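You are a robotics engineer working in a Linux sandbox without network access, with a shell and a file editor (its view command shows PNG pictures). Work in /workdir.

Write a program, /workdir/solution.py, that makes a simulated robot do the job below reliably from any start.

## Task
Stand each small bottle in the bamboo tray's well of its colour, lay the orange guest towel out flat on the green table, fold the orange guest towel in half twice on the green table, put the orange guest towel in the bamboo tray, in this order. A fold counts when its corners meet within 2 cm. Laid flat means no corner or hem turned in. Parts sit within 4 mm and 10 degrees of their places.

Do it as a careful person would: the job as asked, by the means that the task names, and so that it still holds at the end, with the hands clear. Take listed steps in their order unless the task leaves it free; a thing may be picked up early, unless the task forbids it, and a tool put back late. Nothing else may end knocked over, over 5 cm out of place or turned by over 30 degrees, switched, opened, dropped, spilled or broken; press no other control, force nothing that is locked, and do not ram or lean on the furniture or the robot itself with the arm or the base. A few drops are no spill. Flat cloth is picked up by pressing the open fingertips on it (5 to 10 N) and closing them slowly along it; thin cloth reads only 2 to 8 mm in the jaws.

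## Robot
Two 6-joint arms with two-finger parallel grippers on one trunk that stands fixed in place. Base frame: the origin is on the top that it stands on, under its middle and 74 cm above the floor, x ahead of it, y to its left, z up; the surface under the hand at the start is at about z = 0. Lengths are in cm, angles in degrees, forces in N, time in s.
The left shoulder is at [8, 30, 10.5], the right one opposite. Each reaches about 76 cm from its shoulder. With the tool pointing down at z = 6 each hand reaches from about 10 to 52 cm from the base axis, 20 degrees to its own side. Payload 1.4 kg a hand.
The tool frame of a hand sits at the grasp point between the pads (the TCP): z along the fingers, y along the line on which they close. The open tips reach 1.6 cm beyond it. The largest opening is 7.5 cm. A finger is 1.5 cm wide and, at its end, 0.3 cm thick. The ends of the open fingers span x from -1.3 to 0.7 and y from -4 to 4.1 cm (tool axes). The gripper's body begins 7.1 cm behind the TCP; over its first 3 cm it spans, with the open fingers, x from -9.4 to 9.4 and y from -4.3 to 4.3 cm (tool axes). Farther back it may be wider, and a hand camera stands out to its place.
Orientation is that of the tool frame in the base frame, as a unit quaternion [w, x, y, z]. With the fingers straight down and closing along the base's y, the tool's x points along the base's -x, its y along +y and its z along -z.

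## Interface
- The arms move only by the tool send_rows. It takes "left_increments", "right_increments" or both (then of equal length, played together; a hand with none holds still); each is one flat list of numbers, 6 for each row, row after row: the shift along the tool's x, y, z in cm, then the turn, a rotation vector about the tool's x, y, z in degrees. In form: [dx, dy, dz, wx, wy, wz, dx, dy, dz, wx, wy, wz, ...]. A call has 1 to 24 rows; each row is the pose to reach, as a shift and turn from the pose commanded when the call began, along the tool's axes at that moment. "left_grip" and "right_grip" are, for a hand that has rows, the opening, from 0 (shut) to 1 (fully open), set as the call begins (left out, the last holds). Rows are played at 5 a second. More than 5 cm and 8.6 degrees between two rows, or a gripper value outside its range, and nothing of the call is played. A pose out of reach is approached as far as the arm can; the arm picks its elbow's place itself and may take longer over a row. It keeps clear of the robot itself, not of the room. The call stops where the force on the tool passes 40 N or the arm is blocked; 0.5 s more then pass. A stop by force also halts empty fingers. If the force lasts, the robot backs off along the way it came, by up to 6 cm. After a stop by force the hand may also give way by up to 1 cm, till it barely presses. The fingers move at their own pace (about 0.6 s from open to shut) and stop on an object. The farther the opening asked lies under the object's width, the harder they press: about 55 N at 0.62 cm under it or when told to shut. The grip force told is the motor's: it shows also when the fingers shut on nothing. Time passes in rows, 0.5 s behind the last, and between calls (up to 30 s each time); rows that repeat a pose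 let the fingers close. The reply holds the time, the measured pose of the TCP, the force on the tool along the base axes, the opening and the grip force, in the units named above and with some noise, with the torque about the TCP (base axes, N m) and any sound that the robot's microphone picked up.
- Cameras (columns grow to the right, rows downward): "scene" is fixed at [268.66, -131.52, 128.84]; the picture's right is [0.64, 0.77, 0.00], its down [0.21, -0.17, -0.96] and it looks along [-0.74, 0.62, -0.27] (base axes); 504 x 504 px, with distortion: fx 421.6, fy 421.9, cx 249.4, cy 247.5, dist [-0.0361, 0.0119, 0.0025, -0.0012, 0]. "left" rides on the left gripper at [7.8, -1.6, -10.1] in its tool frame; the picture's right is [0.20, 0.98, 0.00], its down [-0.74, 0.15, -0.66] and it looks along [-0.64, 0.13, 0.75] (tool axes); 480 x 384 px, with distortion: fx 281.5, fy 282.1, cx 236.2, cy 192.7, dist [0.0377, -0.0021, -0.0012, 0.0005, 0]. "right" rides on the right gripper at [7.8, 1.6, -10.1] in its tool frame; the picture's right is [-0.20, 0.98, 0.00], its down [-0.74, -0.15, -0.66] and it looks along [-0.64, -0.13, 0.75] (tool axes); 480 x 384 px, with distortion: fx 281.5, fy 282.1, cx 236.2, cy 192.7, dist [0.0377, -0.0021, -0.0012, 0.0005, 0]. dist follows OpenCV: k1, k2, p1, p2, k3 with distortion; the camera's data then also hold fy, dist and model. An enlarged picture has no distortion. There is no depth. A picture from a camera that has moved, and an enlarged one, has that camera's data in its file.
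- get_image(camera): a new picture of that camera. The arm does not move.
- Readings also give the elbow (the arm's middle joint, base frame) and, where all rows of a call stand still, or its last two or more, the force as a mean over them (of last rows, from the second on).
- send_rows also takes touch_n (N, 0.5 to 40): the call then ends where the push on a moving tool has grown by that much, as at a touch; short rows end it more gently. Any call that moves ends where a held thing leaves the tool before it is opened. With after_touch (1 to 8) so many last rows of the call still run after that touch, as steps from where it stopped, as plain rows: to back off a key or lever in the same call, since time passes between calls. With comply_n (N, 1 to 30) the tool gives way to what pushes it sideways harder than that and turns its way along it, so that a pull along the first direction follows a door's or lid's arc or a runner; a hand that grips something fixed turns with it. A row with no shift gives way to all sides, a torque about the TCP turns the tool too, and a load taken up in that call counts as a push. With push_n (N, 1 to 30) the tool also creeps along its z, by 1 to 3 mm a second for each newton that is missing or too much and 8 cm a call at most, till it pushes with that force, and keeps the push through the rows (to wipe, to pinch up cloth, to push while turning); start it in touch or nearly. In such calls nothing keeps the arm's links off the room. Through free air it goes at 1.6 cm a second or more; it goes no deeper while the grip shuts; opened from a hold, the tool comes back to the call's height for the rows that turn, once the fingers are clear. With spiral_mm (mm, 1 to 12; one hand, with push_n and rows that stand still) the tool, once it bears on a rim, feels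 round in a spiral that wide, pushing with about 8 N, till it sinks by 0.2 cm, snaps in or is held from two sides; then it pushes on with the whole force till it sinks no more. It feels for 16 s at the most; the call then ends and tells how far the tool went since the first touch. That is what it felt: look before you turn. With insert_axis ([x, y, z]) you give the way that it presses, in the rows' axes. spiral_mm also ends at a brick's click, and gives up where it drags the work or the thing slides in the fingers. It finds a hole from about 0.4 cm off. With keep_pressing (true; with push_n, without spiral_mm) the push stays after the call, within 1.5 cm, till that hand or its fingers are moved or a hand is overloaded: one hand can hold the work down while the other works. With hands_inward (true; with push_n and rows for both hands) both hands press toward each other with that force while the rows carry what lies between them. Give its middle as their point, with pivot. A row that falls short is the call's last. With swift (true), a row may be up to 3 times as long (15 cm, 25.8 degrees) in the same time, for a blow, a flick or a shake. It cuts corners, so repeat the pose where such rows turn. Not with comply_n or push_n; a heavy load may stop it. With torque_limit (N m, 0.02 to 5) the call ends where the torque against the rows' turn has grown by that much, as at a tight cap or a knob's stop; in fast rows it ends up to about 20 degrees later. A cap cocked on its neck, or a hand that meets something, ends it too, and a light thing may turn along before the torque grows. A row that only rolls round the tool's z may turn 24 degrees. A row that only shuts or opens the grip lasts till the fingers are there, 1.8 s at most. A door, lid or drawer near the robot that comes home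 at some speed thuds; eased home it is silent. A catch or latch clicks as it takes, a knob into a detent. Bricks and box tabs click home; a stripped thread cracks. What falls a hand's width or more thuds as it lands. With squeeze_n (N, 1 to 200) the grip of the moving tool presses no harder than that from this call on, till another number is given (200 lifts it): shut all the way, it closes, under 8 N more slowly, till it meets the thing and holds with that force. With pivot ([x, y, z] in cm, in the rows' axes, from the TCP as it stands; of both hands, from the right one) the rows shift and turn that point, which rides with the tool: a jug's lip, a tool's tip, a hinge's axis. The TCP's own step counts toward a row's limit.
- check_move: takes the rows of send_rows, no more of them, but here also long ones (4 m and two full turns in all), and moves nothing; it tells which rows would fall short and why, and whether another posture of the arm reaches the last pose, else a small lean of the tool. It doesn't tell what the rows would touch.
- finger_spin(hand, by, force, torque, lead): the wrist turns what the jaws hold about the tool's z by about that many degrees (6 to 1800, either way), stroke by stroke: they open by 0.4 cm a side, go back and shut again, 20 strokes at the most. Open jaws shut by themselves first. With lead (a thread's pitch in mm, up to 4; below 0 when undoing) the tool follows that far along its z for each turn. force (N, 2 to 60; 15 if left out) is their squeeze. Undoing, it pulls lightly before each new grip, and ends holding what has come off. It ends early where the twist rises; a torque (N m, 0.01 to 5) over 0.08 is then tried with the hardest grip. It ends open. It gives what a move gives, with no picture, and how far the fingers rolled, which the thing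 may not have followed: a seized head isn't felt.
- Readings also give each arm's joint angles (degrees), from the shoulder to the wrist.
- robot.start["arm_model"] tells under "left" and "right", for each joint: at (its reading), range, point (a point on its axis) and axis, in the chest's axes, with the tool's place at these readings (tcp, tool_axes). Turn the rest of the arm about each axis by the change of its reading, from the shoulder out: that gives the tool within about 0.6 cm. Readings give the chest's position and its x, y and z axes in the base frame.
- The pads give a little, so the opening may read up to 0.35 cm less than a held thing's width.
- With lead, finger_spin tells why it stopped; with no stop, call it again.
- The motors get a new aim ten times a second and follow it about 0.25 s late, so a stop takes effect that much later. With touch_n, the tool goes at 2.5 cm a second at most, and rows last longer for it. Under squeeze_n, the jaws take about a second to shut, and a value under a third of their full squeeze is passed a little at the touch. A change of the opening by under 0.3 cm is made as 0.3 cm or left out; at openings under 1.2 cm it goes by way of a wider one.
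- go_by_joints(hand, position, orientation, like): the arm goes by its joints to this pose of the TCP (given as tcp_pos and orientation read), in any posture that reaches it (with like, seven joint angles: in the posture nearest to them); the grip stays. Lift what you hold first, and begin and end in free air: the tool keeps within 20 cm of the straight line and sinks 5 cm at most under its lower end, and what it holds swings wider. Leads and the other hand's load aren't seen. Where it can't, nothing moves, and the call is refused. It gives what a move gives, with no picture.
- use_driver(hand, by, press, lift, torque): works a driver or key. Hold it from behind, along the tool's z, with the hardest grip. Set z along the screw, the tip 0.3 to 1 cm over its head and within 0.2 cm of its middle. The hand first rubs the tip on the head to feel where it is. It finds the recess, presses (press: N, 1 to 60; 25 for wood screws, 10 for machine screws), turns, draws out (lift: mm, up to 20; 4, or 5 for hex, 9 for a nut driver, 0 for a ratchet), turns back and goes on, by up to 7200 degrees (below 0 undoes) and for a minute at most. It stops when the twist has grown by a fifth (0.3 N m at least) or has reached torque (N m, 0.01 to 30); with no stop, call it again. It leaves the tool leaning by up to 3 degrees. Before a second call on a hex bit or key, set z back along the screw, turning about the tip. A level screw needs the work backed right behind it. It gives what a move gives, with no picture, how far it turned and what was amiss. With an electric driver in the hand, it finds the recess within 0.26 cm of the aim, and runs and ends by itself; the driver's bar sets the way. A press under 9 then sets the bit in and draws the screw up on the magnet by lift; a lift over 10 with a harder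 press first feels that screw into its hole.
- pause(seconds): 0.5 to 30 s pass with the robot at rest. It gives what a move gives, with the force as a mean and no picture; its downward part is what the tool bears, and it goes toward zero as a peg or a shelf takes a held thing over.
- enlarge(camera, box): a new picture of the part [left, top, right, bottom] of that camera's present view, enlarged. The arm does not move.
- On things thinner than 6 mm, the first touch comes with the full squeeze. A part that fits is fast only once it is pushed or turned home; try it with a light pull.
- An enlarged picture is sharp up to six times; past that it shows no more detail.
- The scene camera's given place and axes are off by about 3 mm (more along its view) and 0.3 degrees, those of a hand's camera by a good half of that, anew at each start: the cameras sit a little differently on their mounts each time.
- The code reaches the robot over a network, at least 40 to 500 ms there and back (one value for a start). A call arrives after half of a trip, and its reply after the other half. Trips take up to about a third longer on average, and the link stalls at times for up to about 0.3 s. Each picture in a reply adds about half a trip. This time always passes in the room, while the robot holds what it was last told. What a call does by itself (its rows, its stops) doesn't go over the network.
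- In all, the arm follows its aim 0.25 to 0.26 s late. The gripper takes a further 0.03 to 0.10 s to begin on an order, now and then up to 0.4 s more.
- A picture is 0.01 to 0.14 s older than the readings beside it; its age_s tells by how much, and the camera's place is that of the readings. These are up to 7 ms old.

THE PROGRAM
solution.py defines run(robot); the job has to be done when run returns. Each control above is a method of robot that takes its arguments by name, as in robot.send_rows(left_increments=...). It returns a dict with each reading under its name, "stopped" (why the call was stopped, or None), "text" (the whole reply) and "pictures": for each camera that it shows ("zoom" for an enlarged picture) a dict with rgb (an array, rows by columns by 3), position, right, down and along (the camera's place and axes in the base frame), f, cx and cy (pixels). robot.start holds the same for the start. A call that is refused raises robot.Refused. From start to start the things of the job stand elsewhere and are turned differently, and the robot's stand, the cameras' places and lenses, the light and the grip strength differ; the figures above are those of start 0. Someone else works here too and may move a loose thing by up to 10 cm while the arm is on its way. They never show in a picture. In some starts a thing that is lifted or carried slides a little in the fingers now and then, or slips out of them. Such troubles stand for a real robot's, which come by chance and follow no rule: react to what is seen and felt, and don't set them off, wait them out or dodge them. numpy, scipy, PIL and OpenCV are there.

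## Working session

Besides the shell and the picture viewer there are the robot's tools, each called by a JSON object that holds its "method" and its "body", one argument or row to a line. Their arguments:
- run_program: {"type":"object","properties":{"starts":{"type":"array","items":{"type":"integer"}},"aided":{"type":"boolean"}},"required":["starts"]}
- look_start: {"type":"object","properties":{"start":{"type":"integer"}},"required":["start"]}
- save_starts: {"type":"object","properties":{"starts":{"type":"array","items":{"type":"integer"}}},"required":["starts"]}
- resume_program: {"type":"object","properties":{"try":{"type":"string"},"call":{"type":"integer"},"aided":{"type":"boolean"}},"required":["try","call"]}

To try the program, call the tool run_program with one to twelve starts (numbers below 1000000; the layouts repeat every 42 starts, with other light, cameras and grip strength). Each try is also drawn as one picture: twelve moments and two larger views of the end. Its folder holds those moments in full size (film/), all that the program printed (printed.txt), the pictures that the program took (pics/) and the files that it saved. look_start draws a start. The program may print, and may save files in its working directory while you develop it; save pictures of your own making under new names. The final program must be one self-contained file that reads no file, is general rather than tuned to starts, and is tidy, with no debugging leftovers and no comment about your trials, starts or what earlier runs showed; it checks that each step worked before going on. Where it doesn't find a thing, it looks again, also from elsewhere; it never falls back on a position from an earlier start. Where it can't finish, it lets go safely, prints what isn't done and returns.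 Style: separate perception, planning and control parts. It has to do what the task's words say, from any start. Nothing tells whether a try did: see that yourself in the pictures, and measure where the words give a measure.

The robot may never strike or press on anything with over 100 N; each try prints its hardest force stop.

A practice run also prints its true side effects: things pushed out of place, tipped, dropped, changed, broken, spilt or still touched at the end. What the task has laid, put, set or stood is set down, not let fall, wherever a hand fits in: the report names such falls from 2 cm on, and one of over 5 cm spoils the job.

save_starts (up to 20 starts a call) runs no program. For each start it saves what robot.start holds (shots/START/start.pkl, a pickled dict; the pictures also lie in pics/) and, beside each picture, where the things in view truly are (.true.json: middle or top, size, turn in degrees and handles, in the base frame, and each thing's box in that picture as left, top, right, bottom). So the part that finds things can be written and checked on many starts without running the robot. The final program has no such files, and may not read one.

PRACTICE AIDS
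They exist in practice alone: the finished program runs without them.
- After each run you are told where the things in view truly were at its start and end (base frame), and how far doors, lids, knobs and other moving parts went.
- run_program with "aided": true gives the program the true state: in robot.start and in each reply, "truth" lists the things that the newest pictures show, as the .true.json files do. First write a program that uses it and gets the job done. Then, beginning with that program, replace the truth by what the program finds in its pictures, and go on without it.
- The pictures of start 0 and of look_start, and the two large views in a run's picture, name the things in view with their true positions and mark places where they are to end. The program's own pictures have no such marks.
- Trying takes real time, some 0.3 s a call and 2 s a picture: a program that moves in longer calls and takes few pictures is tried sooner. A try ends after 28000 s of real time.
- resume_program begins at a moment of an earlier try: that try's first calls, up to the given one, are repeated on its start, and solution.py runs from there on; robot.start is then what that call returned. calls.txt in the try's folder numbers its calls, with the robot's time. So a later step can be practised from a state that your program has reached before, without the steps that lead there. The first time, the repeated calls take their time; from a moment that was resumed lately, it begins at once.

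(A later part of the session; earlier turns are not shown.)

```bash
cd /workdir && ls && wc -l src/*.py exp/*.py
```

```text
__pycache__
build.sh
cal0.pkl
cal0.py
cal1.py
cal2.pkl
col0.py
col3.pkl
dev.py
exp
fake.py
kin0.py
lay.py
lib0.py
mont.py
mrun.py
off.py
per0.py
pics
pm.py
pnp0.py
runs
shots
solution.py
src
start0
summ.py
t1.py
t10.py
t11.py
t12.py
t13.py
t14.py
t15.py
t16.py
t2.py
t3.py
t4.py
t5.py
t6.py
t7.py
t8.py
t9.py
tcal.py
tcal2.py
tcal3.py
tcal4.py
tcal5.py
tcal6.py
tcal7.py
tcol.py
tcol2.py
tcol3.py
tmap.py
tr.py
view
   325 src/10_geometry.py
   307 src/20_perception.py
   101 src/22_map.py
    62 src/24_outline.py
    99 src/30_planning.py
   117 src/32_plan_bottles.py
   138 src/34_plan_towel.py
   101 src/40_control.py
    61 src/45_skills.py
   155 src/50_survey.py
   193 src/55_bottles.py
   135 src/60_towel.py
    73 exp/common.py
    11 exp/e1.py
    10 exp/e10.py
    11 exp/e11.py
    14 exp/e2.py
    13 exp/e3.py
    19 exp/e4.py
     5 exp/e5.py
    15 exp/e6.py
    16 exp/e7.py
    11 exp/e8.py
    38 exp/e9.py
    20 exp/ed.py
    63 exp/tw.py
  2113 total
```

```bash
cd /workdir && cat src/00*.py src/10_geometry.py src/30_planning.py
```

```text
"""Stands the bottles in their wells, spreads the towel, folds it twice and puts it in the tray.

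Lengths are in cm, angles in degrees, forces in N. The parts are: geometry, perception,
planning, control and the job itself.
"""
import itertools
from dataclasses import dataclass
from typing import Callable

import cv2
import numpy as np
from scipy import ndimage
from scipy.linalg import block_diag
from scipy.optimize import least_squares
from scipy.sparse import csr_matrix
from scipy.sparse.csgraph import dijkstra
from scipy.spatial.transform import Rotation

HANDS = ("left", "right")
SIDE = {"left": 1, "right": -1}
OTHER = {"left": "right", "right": "left"}
UP = np.array([0.0, 0.0, 1.0])

BOTTLE_RADIUS, BOTTLE_HEIGHT, CAP_RADIUS = 1.4, 7.8, 1.1
LABEL_FOOT, LABEL_TOP = 2.6, 4.45
GREY_TRAY_FLOOR = 0.4
TRAY_LENGTH, TRAY_WIDTH, TRAY_TOP, TRAY_FLOOR = 33.6, 21.0, 2.6, 0.6
WELL_RADIUS, RING_RADIUS, WELL_PITCH, WELL_ROW_OFFSET = 1.52, 2.0, 4.1, 14.0
BED_OFFSET = 2.7
TOWEL_WIDTH, TOWEL_LENGTH = 28.0, 44.0


class Setback(Exception):
    """A step did not work out; the caller may look again and retry."""


# ======================================================================================
# Geometry: rotations, the arms' kinematics and clearances
# ======================================================================================

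FINGERS_DOWN = np.diag([-1.0, 1.0, -1.0])
JOINT_LOW = np.array([-148.0, -88.0, 35.0, -88.0, -88.0, -118.0])
JOINT_HIGH = np.array([148.0, 118.0, 175.0, 88.0, 88.0, 118.0])
HOME = np.array([0.0, 24.9, 72.7, 82.3, 0.0, 0.0])
JOINT_SOFTNESS = np.array([0.0, 0.07, 0.06, 0.2, 0.3, 0.0])
ERROR_SPREAD = np.array([0.7, 0.6, 0.6, 3, 2, 4] + [0.12] * 3 + [0.2] * 3 + [0.2] * 3 + [0.4])
SHOULDER_OFFSET, UPPER_ARM, WRIST_DROP = 2.0, 26.4, 7.4
FOREARM = np.array([24.5, 0.0, 6.0])
WRIST_TO_TCP = np.array([-4.4, 0.0, -16.62])
TIP_REACH, FULL_OPENING = 1.6, 7.5


def turn(axis, degrees):
    """Rotation matrices about the x, y or z axis (0, 1, 2) for any array of angles."""
    angle = np.radians(degrees)
    i, j = (axis + 1) % 3, (axis + 2) % 3
    matrix = np.zeros(np.shape(angle) + (3, 3))
    matrix[..., axis, axis] = 1
    matrix[..., i, i] = matrix[..., j, j] = np.cos(angle)
    matrix[..., j, i] = np.sin(angle)
    matrix[..., i, j] = -np.sin(angle)
    return matrix


def to_rotvec(matrix):
    return Rotation.from_matrix(matrix).as_rotvec(degrees=True)


def from_rotvec(degrees):
    return Rotation.from_rotvec(np.reshape(degrees, (-1, 3)), degrees=True).as_matrix().reshape(np.shape(degrees) + (3,))


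def norm(vectors):
    return np.linalg.norm(vectors, axis=-1)


def unit(vectors):
    return vectors / np.maximum(norm(vectors), 1e-9)[..., None]


def heading(vector):
    return np.degrees(np.arctan2(vector[..., 1], vector[..., 0]))


def direction(degrees):
    return np.stack([np.cos(np.radians(degrees)), np.sin(np.radians(degrees))], -1)


def across(vector):
    """The plane vector turned a quarter turn to the left."""
    return np.stack([-vector[..., 1], vector[..., 0]], -1)


def wrap(degrees):
    return (degrees + 180) % 360 - 180


def at_height(points, z):
    points = np.asarray(points, float)[..., :2]
    return np.concatenate([points, np.broadcast_to(z, points.shape[:-1])[..., None]], -1)


def resampled(path, count):
    marks = np.linspace(0, len(path) - 1, count)
    return np.column_stack([np.interp(marks, np.arange(len(path)), values) for values in np.transpose(path)])


def evenly_spaced(line, count):
    lengths = np.concatenate([[0], np.cumsum(norm(np.diff(line, axis=0)) + 1e-9)])
    return np.column_stack([np.interp(np.linspace(0, lengths[-1], count), lengths, values) for values in line.T])


def tool_axes(yaw, lean=0.0):
    """Tool orientation with level jaws; the camera looks, and the fingers lean, toward yaw."""
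    return turn(2, yaw) @ turn(1, -np.asarray(lean, float)) @ FINGERS_DOWN


def tool_reading(readings, hand):
    w, x, y, z = readings[hand + "_orientation"]
    return np.array(readings[hand + "_tcp_pos"], float), Rotation.from_quat([x, y, z, w]).as_matrix()


def picture_axes(picture):
    left, _, right = np.linalg.svd(np.column_stack([picture["right"], picture["down"], picture["along"]]))
    return left @ right


@dataclass
class Block:
    """An upright obstacle on the table, given by its height and the level distance from it."""
    height: float
    side_distance: Callable

    def distance(self, points):
        beside, above = self.side_distance(points), points[..., 2] - self.height
        return np.hypot(np.maximum(beside, 0), np.maximum(above, 0)) + np.minimum(np.maximum(beside, above), 0)

    def without(self, other, margin):
        """This block, less what lies within a margin of another."""
        return Block(self.height, lambda points: np.maximum(self.side_distance(points), margin - other.side_distance(points)))


@dataclass
class Bottle:
    """The middle of a bottle's foot and its axis: in the base frame, or in that of the hand that holds it."""
    foot: np.ndarray
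    axis: np.ndarray

    def point(self, height):
        return self.foot + np.multiply.outer(height, self.axis)

    @property
    def cap(self):
        return self.point(BOTTLE_HEIGHT)

    @property
    def stands(self):
        return self.axis[2] > 0.95

    def block(self):
        spine = self.point(np.linspace(0, BOTTLE_HEIGHT, 1 if self.stands else 7))[:, :2]
        height = self.cap[2] if self.stands else max(self.foot[2], self.cap[2]) + BOTTLE_RADIUS
        return Block(height, lambda points: norm(points[..., None, :2] - spine).min(axis=-1) - BOTTLE_RADIUS)


def bottle_under(cap):
    return Bottle(cap - BOTTLE_HEIGHT * UP, UP)


MAST = np.array([[0, 0, 1, 7.0]] + [[-0.16 * z, 0, z, 4.0] for z in range(6, 60, 5)] + [[-9, 0, 63, 7.0]])


def sphere_gap(first, second):
    """Least gap between two sets of spheres (x, y, z, radius), for each leading index."""
    first, second = first[..., :, None, :], second[..., None, :, :]
    return (norm(first[..., :3] - second[..., :3]) - first[..., 3] - second[..., 3]).min(axis=(-2, -1))


class Arm:
    """One arm's kinematics. Joints: swing, shoulder, elbow, wrist pitch, wrist lean, roll.

    The true angles differ from the motors' readings by offsets and by a sag under gravity, which
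    the readings make up for in the home posture only, and the camera sits a little off its
    stated place. The calibration estimates these errors.
    """

    def __init__(self, hand, start):
        self.hand = hand
        self.side = SIDE[hand]
        self.base = np.array([6.0, 30.0 * self.side, 10.5])
        self.set_errors(np.zeros(len(ERROR_SPREAD)))
        place, axes = tool_reading(start, hand)
        picture = start["pictures"][hand]
        self.camera_place = (picture["position"] - place) @ axes
        self.camera_axes = axes.T @ picture_axes(picture)

    def set_errors(self, errors):
        """Takes the errors in units of ERROR_SPREAD."""
        self.errors = errors
        self.offsets, shift, self.mount_shift, self.mount_turn, sag = np.split(errors * ERROR_SPREAD, [6, 9, 12, 15])
        self.softness = JOINT_SOFTNESS * (1 + sag)
        self.shift = shift + self.read_pose(HOME)[0] - self.read_pose(HOME + self.deflection(HOME))[0]

    def deflection(self, joints):
        """True angles less readings."""
        upper, fore, hand = np.moveaxis(np.radians(np.cumsum(joints[..., 1:4], -1) - [0, 90, 180]), -1, 0)
        wrist = -1.5 * np.sin(hand)
        elbow = wrist + 5.3 * np.cos(fore) + 1.5 * np.sin(fore)
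        lean = -0.7 * np.sin(np.radians(joints[..., 4])) * np.cos(hand)
        torques = np.stack([0 * hand, elbow + 8.8 * np.sin(upper), elbow, wrist, lean, 0 * hand], -1)
        return self.offsets + self.softness * torques

    def true_links(self, joints):
        return [(place + self.shift, axes) for place, axes in self.links(joints + self.deflection(joints))]

    def links(self, angles):
        """Places and orientations along the arm, from the shoulder to the TCP."""
        angles = np.asarray(angles, float)
        swing = turn(2, angles[..., 0])
        upper = swing @ turn(1, angles[..., 1])
        fore = upper @ turn(1, angles[..., 2] - 90)
        wrist = fore @ turn(1, angles[..., 3] - 90)
        hand = wrist @ turn(0, angles[..., 4]) @ turn(2, angles[..., 5])
        shoulder = self.base + SHOULDER_OFFSET * swing[..., 0]
        elbow = shoulder + UPPER_ARM * upper[..., 2]
        pitch = elbow + fore @ FOREARM
        centre = pitch - WRIST_DROP * wrist[..., 2]
        return [(shoulder, upper), (elbow, fore), (centre, wrist), (centre + hand @ WRIST_TO_TCP, hand @ FINGERS_DOWN)]

    def read_pose(self, joints):
        """The TCP's pose as the robot reckons it."""
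        return self.links(joints)[-1]

    def pose(self, joints):
        """The TCP's true pose at these joint readings."""
        return self.true_links(joints)[-1]

    def camera(self, joints):
        place, axes = self.pose(joints)
        return (place + axes @ (self.camera_place + self.mount_shift),
                axes @ from_rotvec(self.mount_turn) @ self.camera_axes)

    def picture_joints(self, picture):
        axes = picture_axes(picture) @ self.camera_axes.T
        return self.read_joints(picture["position"] - axes @ self.camera_place, axes)

    def read_joints(self, place, axes):
        """Inverse of read_pose; out of reach, the elbow comes out beyond its range."""
        hand = axes @ FINGERS_DOWN
        centre = place - hand @ WRIST_TO_TCP - self.base
        swing = heading(centre)
        local = turn(2, -swing) @ hand
        pitch = np.arctan2(local[..., 0, 2], local[..., 2, 2])
        lean = -np.arcsin(np.clip(local[..., 1, 2], -1, 1))
        roll = np.arctan2(local[..., 1, 0], local[..., 1, 1])
        out = norm(centre[..., :2]) - SHOULDER_OFFSET + WRIST_DROP * np.sin(pitch)
        up = centre[..., 2] + WRIST_DROP * np.cos(pitch)
        fore = norm(FOREARM)
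        cosine = (out ** 2 + up ** 2 - UPPER_ARM ** 2 - fore ** 2) / (2 * UPPER_ARM * fore)
        bend = np.arccos(np.clip(cosine, -1, 1))
        shoulder = np.arctan2(out, up) - np.arctan2(fore * np.sin(bend), UPPER_ARM + fore * np.cos(bend))
        elbow = bend + np.arctan2(FOREARM[2], FOREARM[0]) - np.maximum(cosine - 1, 0)
        rest = np.stack([shoulder, elbow, pitch + np.pi - shoulder - elbow, lean, roll], -1)
        return np.concatenate([swing[..., None], np.degrees(rest)], -1)

    def solve(self, place, axes):
        """Joint readings at which the TCP truly has this pose."""
        angles = self.read_joints(place - self.shift, axes)
        return angles - self.deflection(angles - self.offsets)

    def reach(self, place, axes):
        """Like solve, but the fingers lean away from the shoulder as far as the joints need."""
        place = np.asarray(place, float)
        outward = turn(2, heading(place - self.base))
        leans = turn(1, -np.arange(0.0, 120.0)).reshape((-1,) + (1,) * (place.ndim - 1) + (3, 3))
        joints = self.solve(place, outward @ leans @ np.swapaxes(outward, -1, -2) @ axes)
        least = np.minimum(self.joint_margin(joints), 2).argmax(axis=0)
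        return np.take_along_axis(joints, least[None, ..., None], 0)[0]

    @staticmethod
    def joint_margin(joints):
        return np.minimum(joints - JOINT_LOW, JOINT_HIGH - joints).min(axis=-1)

    def spheres(self, joints, opening=FULL_OPENING, load=()):
        """Spheres covering the arm's links, its wrist and its hand with a load (tool frame)."""
        shoulder, elbow, wrist, tool = self.true_links(joints)
        jaw = opening / 2
        fingers = [[x, sign * (jaw + y), z, radius] for sign in (-1, 1) for x, y, z, radius in (
            (-0.2, 0.1, 1.0, 0.6), (-0.6, 0.4, -0.8, 1.0), (-1.4, 0.7, -3.2, 1.8),
            (-4.6, 0.3, -4.6, 1.6), (-8.0, 0.0, -5.4, 1.5))]
        body = [[-4.4, 0, -9.0, 4.8], [-4.4, 0, -13.0, 3.3], [3.0, -self.side, -11.0, 1.0], [*self.camera_place, 2.2]]

        def carried(frame, local):
            local = np.array(local, float)
            centres = frame[0][..., None, :] + local[:, :3] @ np.swapaxes(frame[1], -1, -2)
            return at_radius(centres, local[:, 3])

        post = carried(shoulder, [[0, 0, z, 4.3 if z == 0 else 3.5] for z in (0, 5, 10, 15, 20, 26)])
        foot = np.array([[0, 0, 4.0, 5.4], [0, 6.5, 0, 5.6], [0, -6.5, 0, 5.6]]) + [*self.base[:2], 0, 0]
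        foot = np.broadcast_to(foot, post.shape[:-2] + foot.shape)
        fore = carried(elbow, [[x, 0, 6, 3.5] for x in (0, 6, 12, 18)] + [[*FOREARM, 4.0]])
        motors = carried(wrist, [[0, 0, 1.5, 3.8], [5.5, 0, 0, 3.8]])
        return np.concatenate([foot, post, fore], -2), motors, carried(tool, fingers + body + list(load))

    def all_spheres(self, joints, opening=FULL_OPENING):
        return np.concatenate(self.spheres(joints, opening), -2)

    def clearance(self, joints, blocks=(), neighbour=None, opening=FULL_OPENING, load=(), floor=0.0):
        """Least gap to the arm itself, the mast, the other arm's spheres, blocks and a floor."""
        links, motors, hand = self.spheres(joints, opening, load)
        front = np.concatenate([motors, hand], -2)
        moving = np.concatenate([links[..., 5:, :], front], -2)
        gaps = [sphere_gap(hand, links), sphere_gap(motors, links[..., :9, :]), sphere_gap(moving, MAST),
                (front[..., 2] - front[..., 3]).min(-1) - floor,
                ((self.links(joints)[2][0] - self.base)[..., :2] * direction(joints[..., 0])).sum(-1) - 4]
        if neighbour is not None:
            gaps.append(sphere_gap(moving, neighbour) - 1.0)
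        gaps += [(block.distance(front) - front[..., 3]).min(-1) for block in blocks]
        return np.min(gaps, axis=0)


def at_radius(centres, radii):
    return np.concatenate([centres, np.broadcast_to(radii, centres.shape[:-1])[..., None]], -1)



# ======================================================================================
# Planning: where to look from and how to get there
# ======================================================================================

TRAVEL_FLOOR, TRAVEL_GAP, HOVER = 9.0, 2.0, 13.0
PARKED = np.array([0.0, -5.0, 95.0, 80.0, 0.0, 0.0])
LOADED_SHOULDER = -25.0
JOINT_COST = np.array([1.5, 1.5, 1.2, 1.0, 1.0, 0.7])


def nearest_hand(place):
    return "left" if place[1] > 0 else "right"


def parked(hand):
    return PARKED + [25 * SIDE[hand], 0, 0, 0, 0, 0]


def joint_distance(first, second):
    return norm((first - second) * JOINT_COST)


def plan_travel(start, goal, clearance, random):
    """A joint path that keeps clear; near its ends the gap may be as small as it is there."""
    ends = np.array([start, goal])
    end_gaps = clearance(ends)

    def is_clear(joints):
        needed = np.minimum((end_gaps - 0.3 + 0.03 * joint_distance(joints[:, None], ends)).min(axis=1), TRAVEL_GAP)
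        return clearance(joints) >= needed

    share = random.uniform(size=(400, 2, 1))
    nodes = start + share[:, 0] * (goal - start)
    nodes[:, 1:4] += share[:, 1] * (PARKED - nodes)[:, 1:4]
    nodes = np.clip(nodes + random.normal(size=(400, 6)) * np.linspace(2, 40, 400)[:, None], JOINT_LOW + 3, JOINT_HIGH - 3)
    nodes = np.vstack([ends, nodes[is_clear(nodes)][::2]])
    costs = joint_distance(nodes[:, None], nodes) + 5
    for _ in range(1500):
        previous = dijkstra(costs, indices=1, return_predecessors=True)[1]
        if previous[0] < 0:
            break
        route = [0]
        while route[-1] != 1:
            route.append(previous[route[-1]])
        legs = [np.linspace(nodes[a], nodes[b], 3 + int(costs[a, b] / 4)) for a, b in zip(route, route[1:])]
        blocked = [(a, b) for a, b, leg in zip(route, route[1:], legs) if not is_clear(leg).all()]
        if not blocked:
            return np.vstack(legs)
        for a, b in blocked:
            costs[a, b] = costs[b, a] = np.inf
    raise Setback("no clear way for the arm")


def view_candidates(arm, targets, distances, steepness, clearance, random, count=30000):
    """Postures that aim the camera at the targets from above, at least `steepness` degrees steep."""
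    targets = np.atleast_2d(targets)
    low, high = random.uniform(size=(2, count, 1)) ** 2 * 0.5
    aims = targets.mean(axis=0) + (low + high) * (targets[random.integers(len(targets), size=count)] - targets.mean(axis=0))
    slants = np.degrees(np.arccos(random.uniform(np.sin(np.radians(steepness)), 1, count)))
    sight = turn(2, random.uniform(0, 360, count)) @ turn(1, 180 - slants) @ turn(2, random.uniform(0, 360, count))
    places = aims - sight[..., 2] * random.uniform(*distances, (count, 1))
    cameras = sight @ turn(1, random.uniform(-25, 25, count)) @ turn(0, random.uniform(-26, 12, count))
    axes = cameras @ arm.camera_axes.T
    joints = arm.solve(places - axes @ arm.camera_place, axes)
    joints = joints[(arm.joint_margin(joints) > 5) & (joints[:, 1] > LOADED_SHOULDER)][:2500]
    return joints[clearance(joints) > TRAVEL_GAP][:900]


def visibility(camera, joints, targets, opening=FULL_OPENING, hiding=None):
    """For each posture and target: is it inside the picture, with no finger or sphere before it?"""
    arm = camera.arm
    places, axes = arm.camera(joints)
    pixels = camera.project((places[:, None], axes), targets)
    shown = ((pixels > 14) & (pixels < [PICTURE_SIZE[0] - 14, 285])).all(axis=-1)
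    spheres = arm.spheres(joints, opening)[2][:, :10]
    if hiding is not None:
        spheres = np.concatenate([spheres, np.broadcast_to(hiding, (len(joints),) + hiding.shape)], axis=1)
    rays, centres = targets - places[:, None], spheres[..., :3] - places[:, None]
    along = unit(rays) @ np.swapaxes(centres, 1, 2)
    hidden = (norm(centres)[:, None] ** 2 - along ** 2 < (spheres[:, None, :, 3] + 0.25) ** 2) & (along > 0)
    return shown & ~(hidden & (along < norm(rays)[..., None])).any(axis=-1)


def sharpness(arm, joints, targets):
    """For each posture and target, how finely the table shows there; 1 is straight down from 30 cm."""
    rays = arm.camera(joints)[0][:, None] - targets
    return 30 * rays[..., 2] / norm(rays) ** 2


def diverse(joints, count, start):
    """Postures that differ from each other as much as possible, in a short order."""
    chosen = [int(joint_distance(joints, start).argmin())]
    while len(chosen) < min(count, len(joints)):
        chosen.append(int(norm((joints[:, None] - joints[chosen]) / joints.std(axis=0)).min(axis=1).argmax()))
    tour = [chosen.pop(0)]
    while chosen:
        tour.append(chosen.pop(int(joint_distance(joints[chosen], joints[tour[-1]]).argmin())))
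    return joints[tour]cat: 'src/00*.py': No such file or directory
```

```bash
cd /workdir && cat src/34_plan_towel.py src/60_towel.py
```

```text
PINCH_OPENING, PINCH_PUSH, PINCH_OUTSIDE, PINCH_INSET = 3.6, 7.0, 0.7, 1.5
HANG_HEIGHT, HANG_REACH = 43.5, 21.0


@dataclass
class Site:
    """A place on the table with a heading."""
    centre: np.ndarray
    yaw: float

    def point(self, ahead, left, z=0.0):
        along = direction(self.yaw)
        return at_height(self.centre + np.multiply.outer(ahead, along) + np.multiply.outer(left, across(along)), z)

    def local(self, points):
        along = direction(self.yaw)
        return (points[..., :2] - self.centre) @ np.column_stack([along, across(along)])


def plan_site(arms, table):
    """The place for the flat towel, its length pointing away from the robot: bare, and in both hands' reach."""
    centres = np.mgrid[26:42:0.5, -32:32:0.5].reshape(2, -1).T
    rim = evenly_spaced(np.array([[1, 1], [1, -1], [-1, -1], [-1, 1], [1, 1]]) * [TOWEL_LENGTH / 2, TOWEL_WIDTH / 2], 100)
    found = []
    for yaw in range(-30, 31, 3):
        frame = Site(np.zeros(2), yaw)
        room = table.room(centres[:, None] + frame.point(*rim.T)[:, :2]).min(axis=1)
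        costs = 6 * np.maximum(1.5 - room, 0) + 1.5 * np.maximum(3.5 - room, 0) + abs(yaw) / 12
        for arm in arms:
            far, near = (centres + frame.point(end * (TOWEL_LENGTH / 2 - 1.5), arm.side * 12)[:2] for end in (1, -1))
            costs += np.maximum(norm(far - arm.base[:2]) - 48, 0) ** 2 / 30 + np.maximum(17 - norm(near - arm.base[:2]), 0)
            costs += np.maximum(15 - norm(near), 0)
        found.append((costs.min(), Site(centres[costs.argmin()], yaw)))
    return min(found, key=lambda entry: entry[0])[1]


def slanted_axes(yaw, slant):
    """Tool orientation whose camera looks toward yaw, with the fingers tipped by a plane vector of degrees."""
    return from_rotvec(at_height(-across(slant), 0)) @ tool_axes(yaw)


def yaw_and_slant(axes):
    slant = unit(axes[:2, 2]) * np.degrees(np.arccos(np.clip(-axes[2, 2], -1, 1)))
    return np.array([heading(-(slanted_axes(0, -slant) @ FINGERS_DOWN @ axes)[:, 0]), *slant])


def fingertips(place, axes):
    return place + TIP_REACH * axes[..., 2]


@dataclass
class Pinch:
    """A pinch across an edge of the cloth: one fingertip on the table just outside `point`, the other on the cloth."""
    point: np.ndarray
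    inward: np.ndarray
    layers: int = 1

    @property
    def opening(self):
        return PINCH_OPENING + 0.5 * (self.layers - 1)

    def pose(self, yaw, lean):
        """The tool's pose; it tips toward the cloth by as much as the cloth is thick."""
        rise = 0.2 * self.layers
        tipped = from_rotvec(at_height(-across(self.inward) * np.degrees(rise / self.opening), 0))
        axes = tipped @ tool_axes(yaw, lean)
        middle = self.point + self.inward * (self.opening / 2 - PINCH_OUTSIDE) - 0.3 * direction(yaw)
        return at_height(middle, rise / 2) - TIP_REACH * axes[..., 2], axes


def corner_pinches(corner, wanted):
    """The ways to pinch a corner, each with a cost for closing along another direction than the wanted one."""
    middle = unit(corner.edges.sum(axis=0))
    half = np.degrees(np.arccos(middle @ corner.edges[0]))
    for turned in np.linspace(-1, 1, 5) * min(half, 90 - half):
        inward = direction(heading(middle) + turned)
        point = corner.tip + PINCH_INSET * np.sqrt(2) * (middle - inward * (middle @ inward))
        yield Pinch(point, inward), np.degrees(np.arccos(min(abs(inward @ wanted), 1))) / 4


def plan_pinches(arms, choices, clearances):
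    """For each hand, one of its (pinch, cost) choices and a posture for it, clear of the other hand; and the cost."""
    yaws, leans = np.mgrid[-90:91:180, -12:37:4].reshape(2, -1)
    options = {}
    for hand, pinches in choices.items():
        rated = []
        for pinch, extra in pinches:
            joints, costs = rated_postures(arms[hand], *pinch.pose(heading(pinch.inward) + yaws, leans), clearances[hand])
            rated += zip(costs + extra + np.abs(leans) / 5, itertools.repeat(pinch), joints)
        options[hand] = sorted(rated, key=lambda option: option[0])[:60]
    costs = sum(np.ix_(*([option[0] for option in options[hand]] for hand in options)))
    if len(options) == 2:
        first, second = (arms[hand].all_spheres(np.array([option[2] for option in options[hand]]), PINCH_OPENING)[:, 7:] for hand in options)
        gaps = sphere_gap(first[:, None], second) - 1.0
        costs = np.where(gaps < 0.1, np.inf, costs + 10 * np.maximum(2 - gaps, 0))
    best = np.unravel_index(costs.argmin(), costs.shape)
    return {hand: options[hand][index][1:] for hand, index in zip(options, best)}, costs.min()


def plan_carrying(arms, starts, tips, yaws, gaps):
    """Joint paths that take the fingertips of one or both hands through points (step, hand, xyz).

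    The hands stay as upright, and as near their yaws (step, hand), as their joints and the gaps allow.
    Each hand's yaw and slant are sought as seen from its shoulder, where they change least.
    """
    bearings = heading(tips - [arm.base for arm in arms])
    first = np.array([yaw_and_slant(turn(2, -bearing) @ arm.pose(joints)[1]) for arm, joints, bearing in zip(arms, starts, bearings[0])])
    firmness = np.interp(tips[..., 2:], [4, 16], [1 / 8, 1 / 30])
    steps = norm(np.diff(tips, axis=0)).max(axis=1) + 0.3
    smoothing = np.kron(np.diff(np.eye(len(tips)), axis=0) / (3 * np.sqrt(steps))[:, None], np.eye(first.size))

    def postures(angles):
        axes = turn(2, bearings) @ slanted_axes(angles[..., 0], angles[..., 1:])
        places = tips - TIP_REACH * axes[..., 2]
        return np.stack([arm.solve(places[..., i, :], axes[..., i, :, :]) for i, arm in enumerate(arms)], -2)

    def strains(angles):
        joints = postures(angles)
        awry = np.concatenate([wrap(angles[..., :1] + (bearings - yaws)[..., None]), angles[..., 1:]], -1) * firmness
        beyond = np.maximum(7 - np.minimum(joints - JOINT_LOW, JOINT_HIGH - joints), 0)
        close = 4 * np.maximum(1.5 - gaps(joints), 0)[..., None]
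        return np.concatenate([awry, beyond, close], -1).reshape(angles.shape[:-2] + (-1,))

    def unpacked(values):
        return np.concatenate([first.ravel(), values]).reshape(tips.shape)

    def misfits(values):
        return np.concatenate([strains(unpacked(values)).ravel(), smoothing @ unpacked(values).ravel()])

    def slopes(values):
        nudges = 0.2 * np.eye(first.size).reshape(-1, 1, *first.shape)
        changes = (strains(unpacked(values) + nudges) - strains(unpacked(values) - nudges)) / 0.4
        return np.vstack([block_diag(*changes.transpose(1, 2, 0)), smoothing])[:, first.size:]

    best = least_squares(misfits, np.tile(first.ravel(), len(tips) - 1), slopes, ftol=1e-3, max_nfev=60)
    return postures(unpacked(best.x))


class TowelWork:
    """Spreads the towel, folds it and puts it in the tray."""

    def __init__(self, skills, scene):
        self.skills, self.scene = skills, scene
        self.site = self.outline = None

    def prepare(self):
        views = self.scene.map_middle()
        self.site = plan_site(self.skills.arms.values(), self.scene.table)
        self.outline = Outline(views, self.scene.table)

    def clearance(self, hand, neighbour=None):
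        arm, blocks = self.skills.arms[hand], self.scene.blocks()
        return lambda joints: arm.clearance(joints, blocks, neighbour, PINCH_OPENING, floor=-1.5)

    def holds(self, hand):
        return 0.12 < self.skills.width(hand) < 2.2

    def look(self, hand=None, targets=None):
        """Takes the towel's outline from steep views that show each point, if they can, twice."""
        skills, hand = self.skills, hand or nearest_hand(self.site.centre)
        if targets is None:
            targets = self.site.point(*np.mgrid[-24:25:6, -16:17:8].reshape(2, -1))
        joints, shown, fineness = skills.viewpoints(hand, targets, (30, 52), 60)
        places = skills.arms[hand].camera(joints)[0]
        worth = shown * np.sqrt(np.maximum(fineness, 0)) * unit(places[:, None] - targets)[..., 2] ** 2
        views, seen, apart = [], np.zeros(len(targets)), np.ones(len(joints))
        while len(joints) and (len(views) < 2 or len(views) < 4 and shown[:, seen == 0].any()):
            best = (worth @ 0.1 ** seen * apart / np.sum(0.1 ** seen) - joint_distance(joints, skills.joints(hand)) / 2000).argmax()
            views.append(skills.view_from(hand, joints[best]))
            seen, apart = seen + shown[best], np.minimum(apart, 0.3 + norm(places - places[best]) / 25)
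        if not views:
            raise Setback("there is no place to look at the towel from")
        self.outline = Outline(views, self.scene.table)
        return self.outline

    def tips(self, hand):
        return fingertips(*self.skills.pose(hand))

    def span(self):
        return norm(self.tips("left") - self.tips("right"))

    def plan(self, choices):
        """The best pinches and postures for some hands, while any other hand is parked."""
        bodies = {hand: None if OTHER[hand] in choices else self.skills.arms[OTHER[hand]].all_spheres(parked(OTHER[hand])) for hand in choices}
        return plan_pinches(self.skills.arms, choices, {hand: self.clearance(hand, bodies[hand]) for hand in choices})

    def approach(self, grips):
        """Brings the open hands just above their (pinch, posture) grips."""
        skills = self.skills
        poses = {hand: skills.arms[hand].pose(joints) for hand, (_, joints) in grips.items()}
        for hand in sorted(poses, key=lambda hand: -norm(poses[hand][0] - skills.arms[hand].base)):
            place, axes = poses[hand]
            skills.travel(hand, skills.arms[hand].reach(at_height(place, HOVER), axes), grips[hand][0].opening)
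        return poses

    def pinch(self, grips, poses):
        """Presses the open fingertips down, closes them along the cloth and lifts it a little."""
        skills = self.skills
        if not skills.glide({hand: [(place + 4 * UP, axes), (place + 1.6 * UP, axes)] for hand, (place, axes) in poses.items()}, 2.0):
            raise Setback("something is in the way of the towel")
        skills.glide({hand: [(place + 1.0 * UP, axes)] for hand, (place, axes) in poses.items()}, SLOW)
        down = unit(np.sum([-UP @ axes for _, axes in poses.values()], axis=0))
        skills.hold_still(poses, 8, push_n=PINCH_PUSH, insert_axis=down.tolist())
        self.shut(grips)
        skills.shift(dict.fromkeys(poses, 2.5 * UP))
        if not all(map(self.holds, poses)):
            raise Setback("the pinch did not take the towel")

    def shut(self, grips):
        self.skills.set_jaws(dict.fromkeys(grips, 0), 4)

    def carry(self, ways, pace=3.0, yaws=None):
        """Takes the fingertips that hold the towel through waypoints; two hands turn with the line between them."""
        skills, hands = self.skills, list(ways)
        arms = [skills.arms[hand] for hand in hands]
        keys = np.stack([[self.tips(hand), *ways[hand]] for hand in hands], axis=1)
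        counts = 1 + (norm(np.diff(keys, axis=0)).max(axis=1) / 3).astype(int)
        tips = np.concatenate([keys[:1]] + [np.linspace(a, b, count + 1)[1:] for a, b, count in zip(keys, keys[1:], counts)])
        if yaws is None:
            yaws = heading(tips[:, 0] - tips[:, 1])[:, None] + [self.twists[hand] for hand in hands]

        def gaps(joints):
            bodies = {hand: arm.all_spheres(joints[..., i, :], PINCH_OPENING) for i, (hand, arm) in enumerate(zip(hands, arms))}
            return np.stack([self.clearance(hand, bodies.get(OTHER[hand], skills.body(OTHER[hand])))(joints[..., i, :])
                             for i, hand in enumerate(hands)], -1)

        paths = plan_carrying(arms, [skills.joints(hand) for hand in hands], tips, yaws, gaps)
        if Arm.joint_margin(paths[1:]).min() < -1 or np.abs(np.diff(paths, axis=0)).max() > 40 or gaps(paths).min() < min(gaps(paths[0]).min() - 0.3, 0):
            raise Setback("there is no clear way for the hands with the towel")
        arrived = skills.follow(dict(zip(hands, paths.swapaxes(0, 1))), pace)
        if not all(map(self.holds, hands)):
            raise Setback("the towel has slipped from the fingers")
        if not arrived:
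            raise Setback("a hand with the towel was stopped on its way")

    def note_twists(self):
        line = heading(self.tips("left") - self.tips("right"))
        self.twists = {hand: yaw_and_slant(self.skills.pose(hand)[1])[0] - line for hand in HANDS}

    def abreast(self, stages):
        """Waypoints for both hands side by side, from (ahead, span, height) on the site."""
        return {hand: [self.site.point(ahead, SIDE[hand] * span / 2, z) for ahead, span, z in stages] for hand in HANDS}

    def let_go(self, hands, away):
        """Opens the jaws and draws the fingers away from the edge that they held, so that it falls flat."""
        skills = self.skills
        skills.set_jaws(dict.fromkeys(hands, PINCH_OPENING), 3)
        step = at_height(1.5 * away, 1.0)
        skills.glide({hand: [(skills.pose(hand)[0] + step, None), (at_height(skills.pose(hand)[0] + step, HOVER), None)] for hand in hands}, 2.5)

    def corner_seen(self, hand, near, reach):
        """The corner that a hand's camera shows near a point."""
        corners = Outline([self.skills.snap(hand)], self.scene.table).corners
        corners = [corner for corner in corners if norm(corner.tip - near[:2]) < reach]
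        if not corners:
            raise Setback("the towel's corner is not where it was")
        return min(corners, key=lambda corner: corner.doubt + norm(corner.tip - near[:2]))

    def hang_place(self, span):
        """How near the robot, along the site, both hands can hold the towel at full height."""
        aheads = np.arange(-TOWEL_LENGTH / 2 - 1, 0, 0.5)
        reaches = [norm((self.site.point(aheads, arm.side * span / 2) - arm.base)[:, :2]) for arm in self.skills.arms.values()]
        return aheads[(np.min(reaches, axis=0) > HANG_REACH).argmax()]

    def lay(self, span, length):
        """Lets the hanging towel down onto the table, away from the robot."""
        start = self.hang_place(span)
        self.carry(self.abreast([(start + 4, span, HANG_HEIGHT), (start, span, HANG_HEIGHT)]), 1.5)
        self.skills.hold_still(HANDS, 4)
        self.carry(self.abreast([(start + 9, span, HANG_HEIGHT - 7), (start + length - 5, span, 5), (start + length, span, 1.0)]), 2.5)
        self.let_go(HANDS, direction(self.site.yaw))
```

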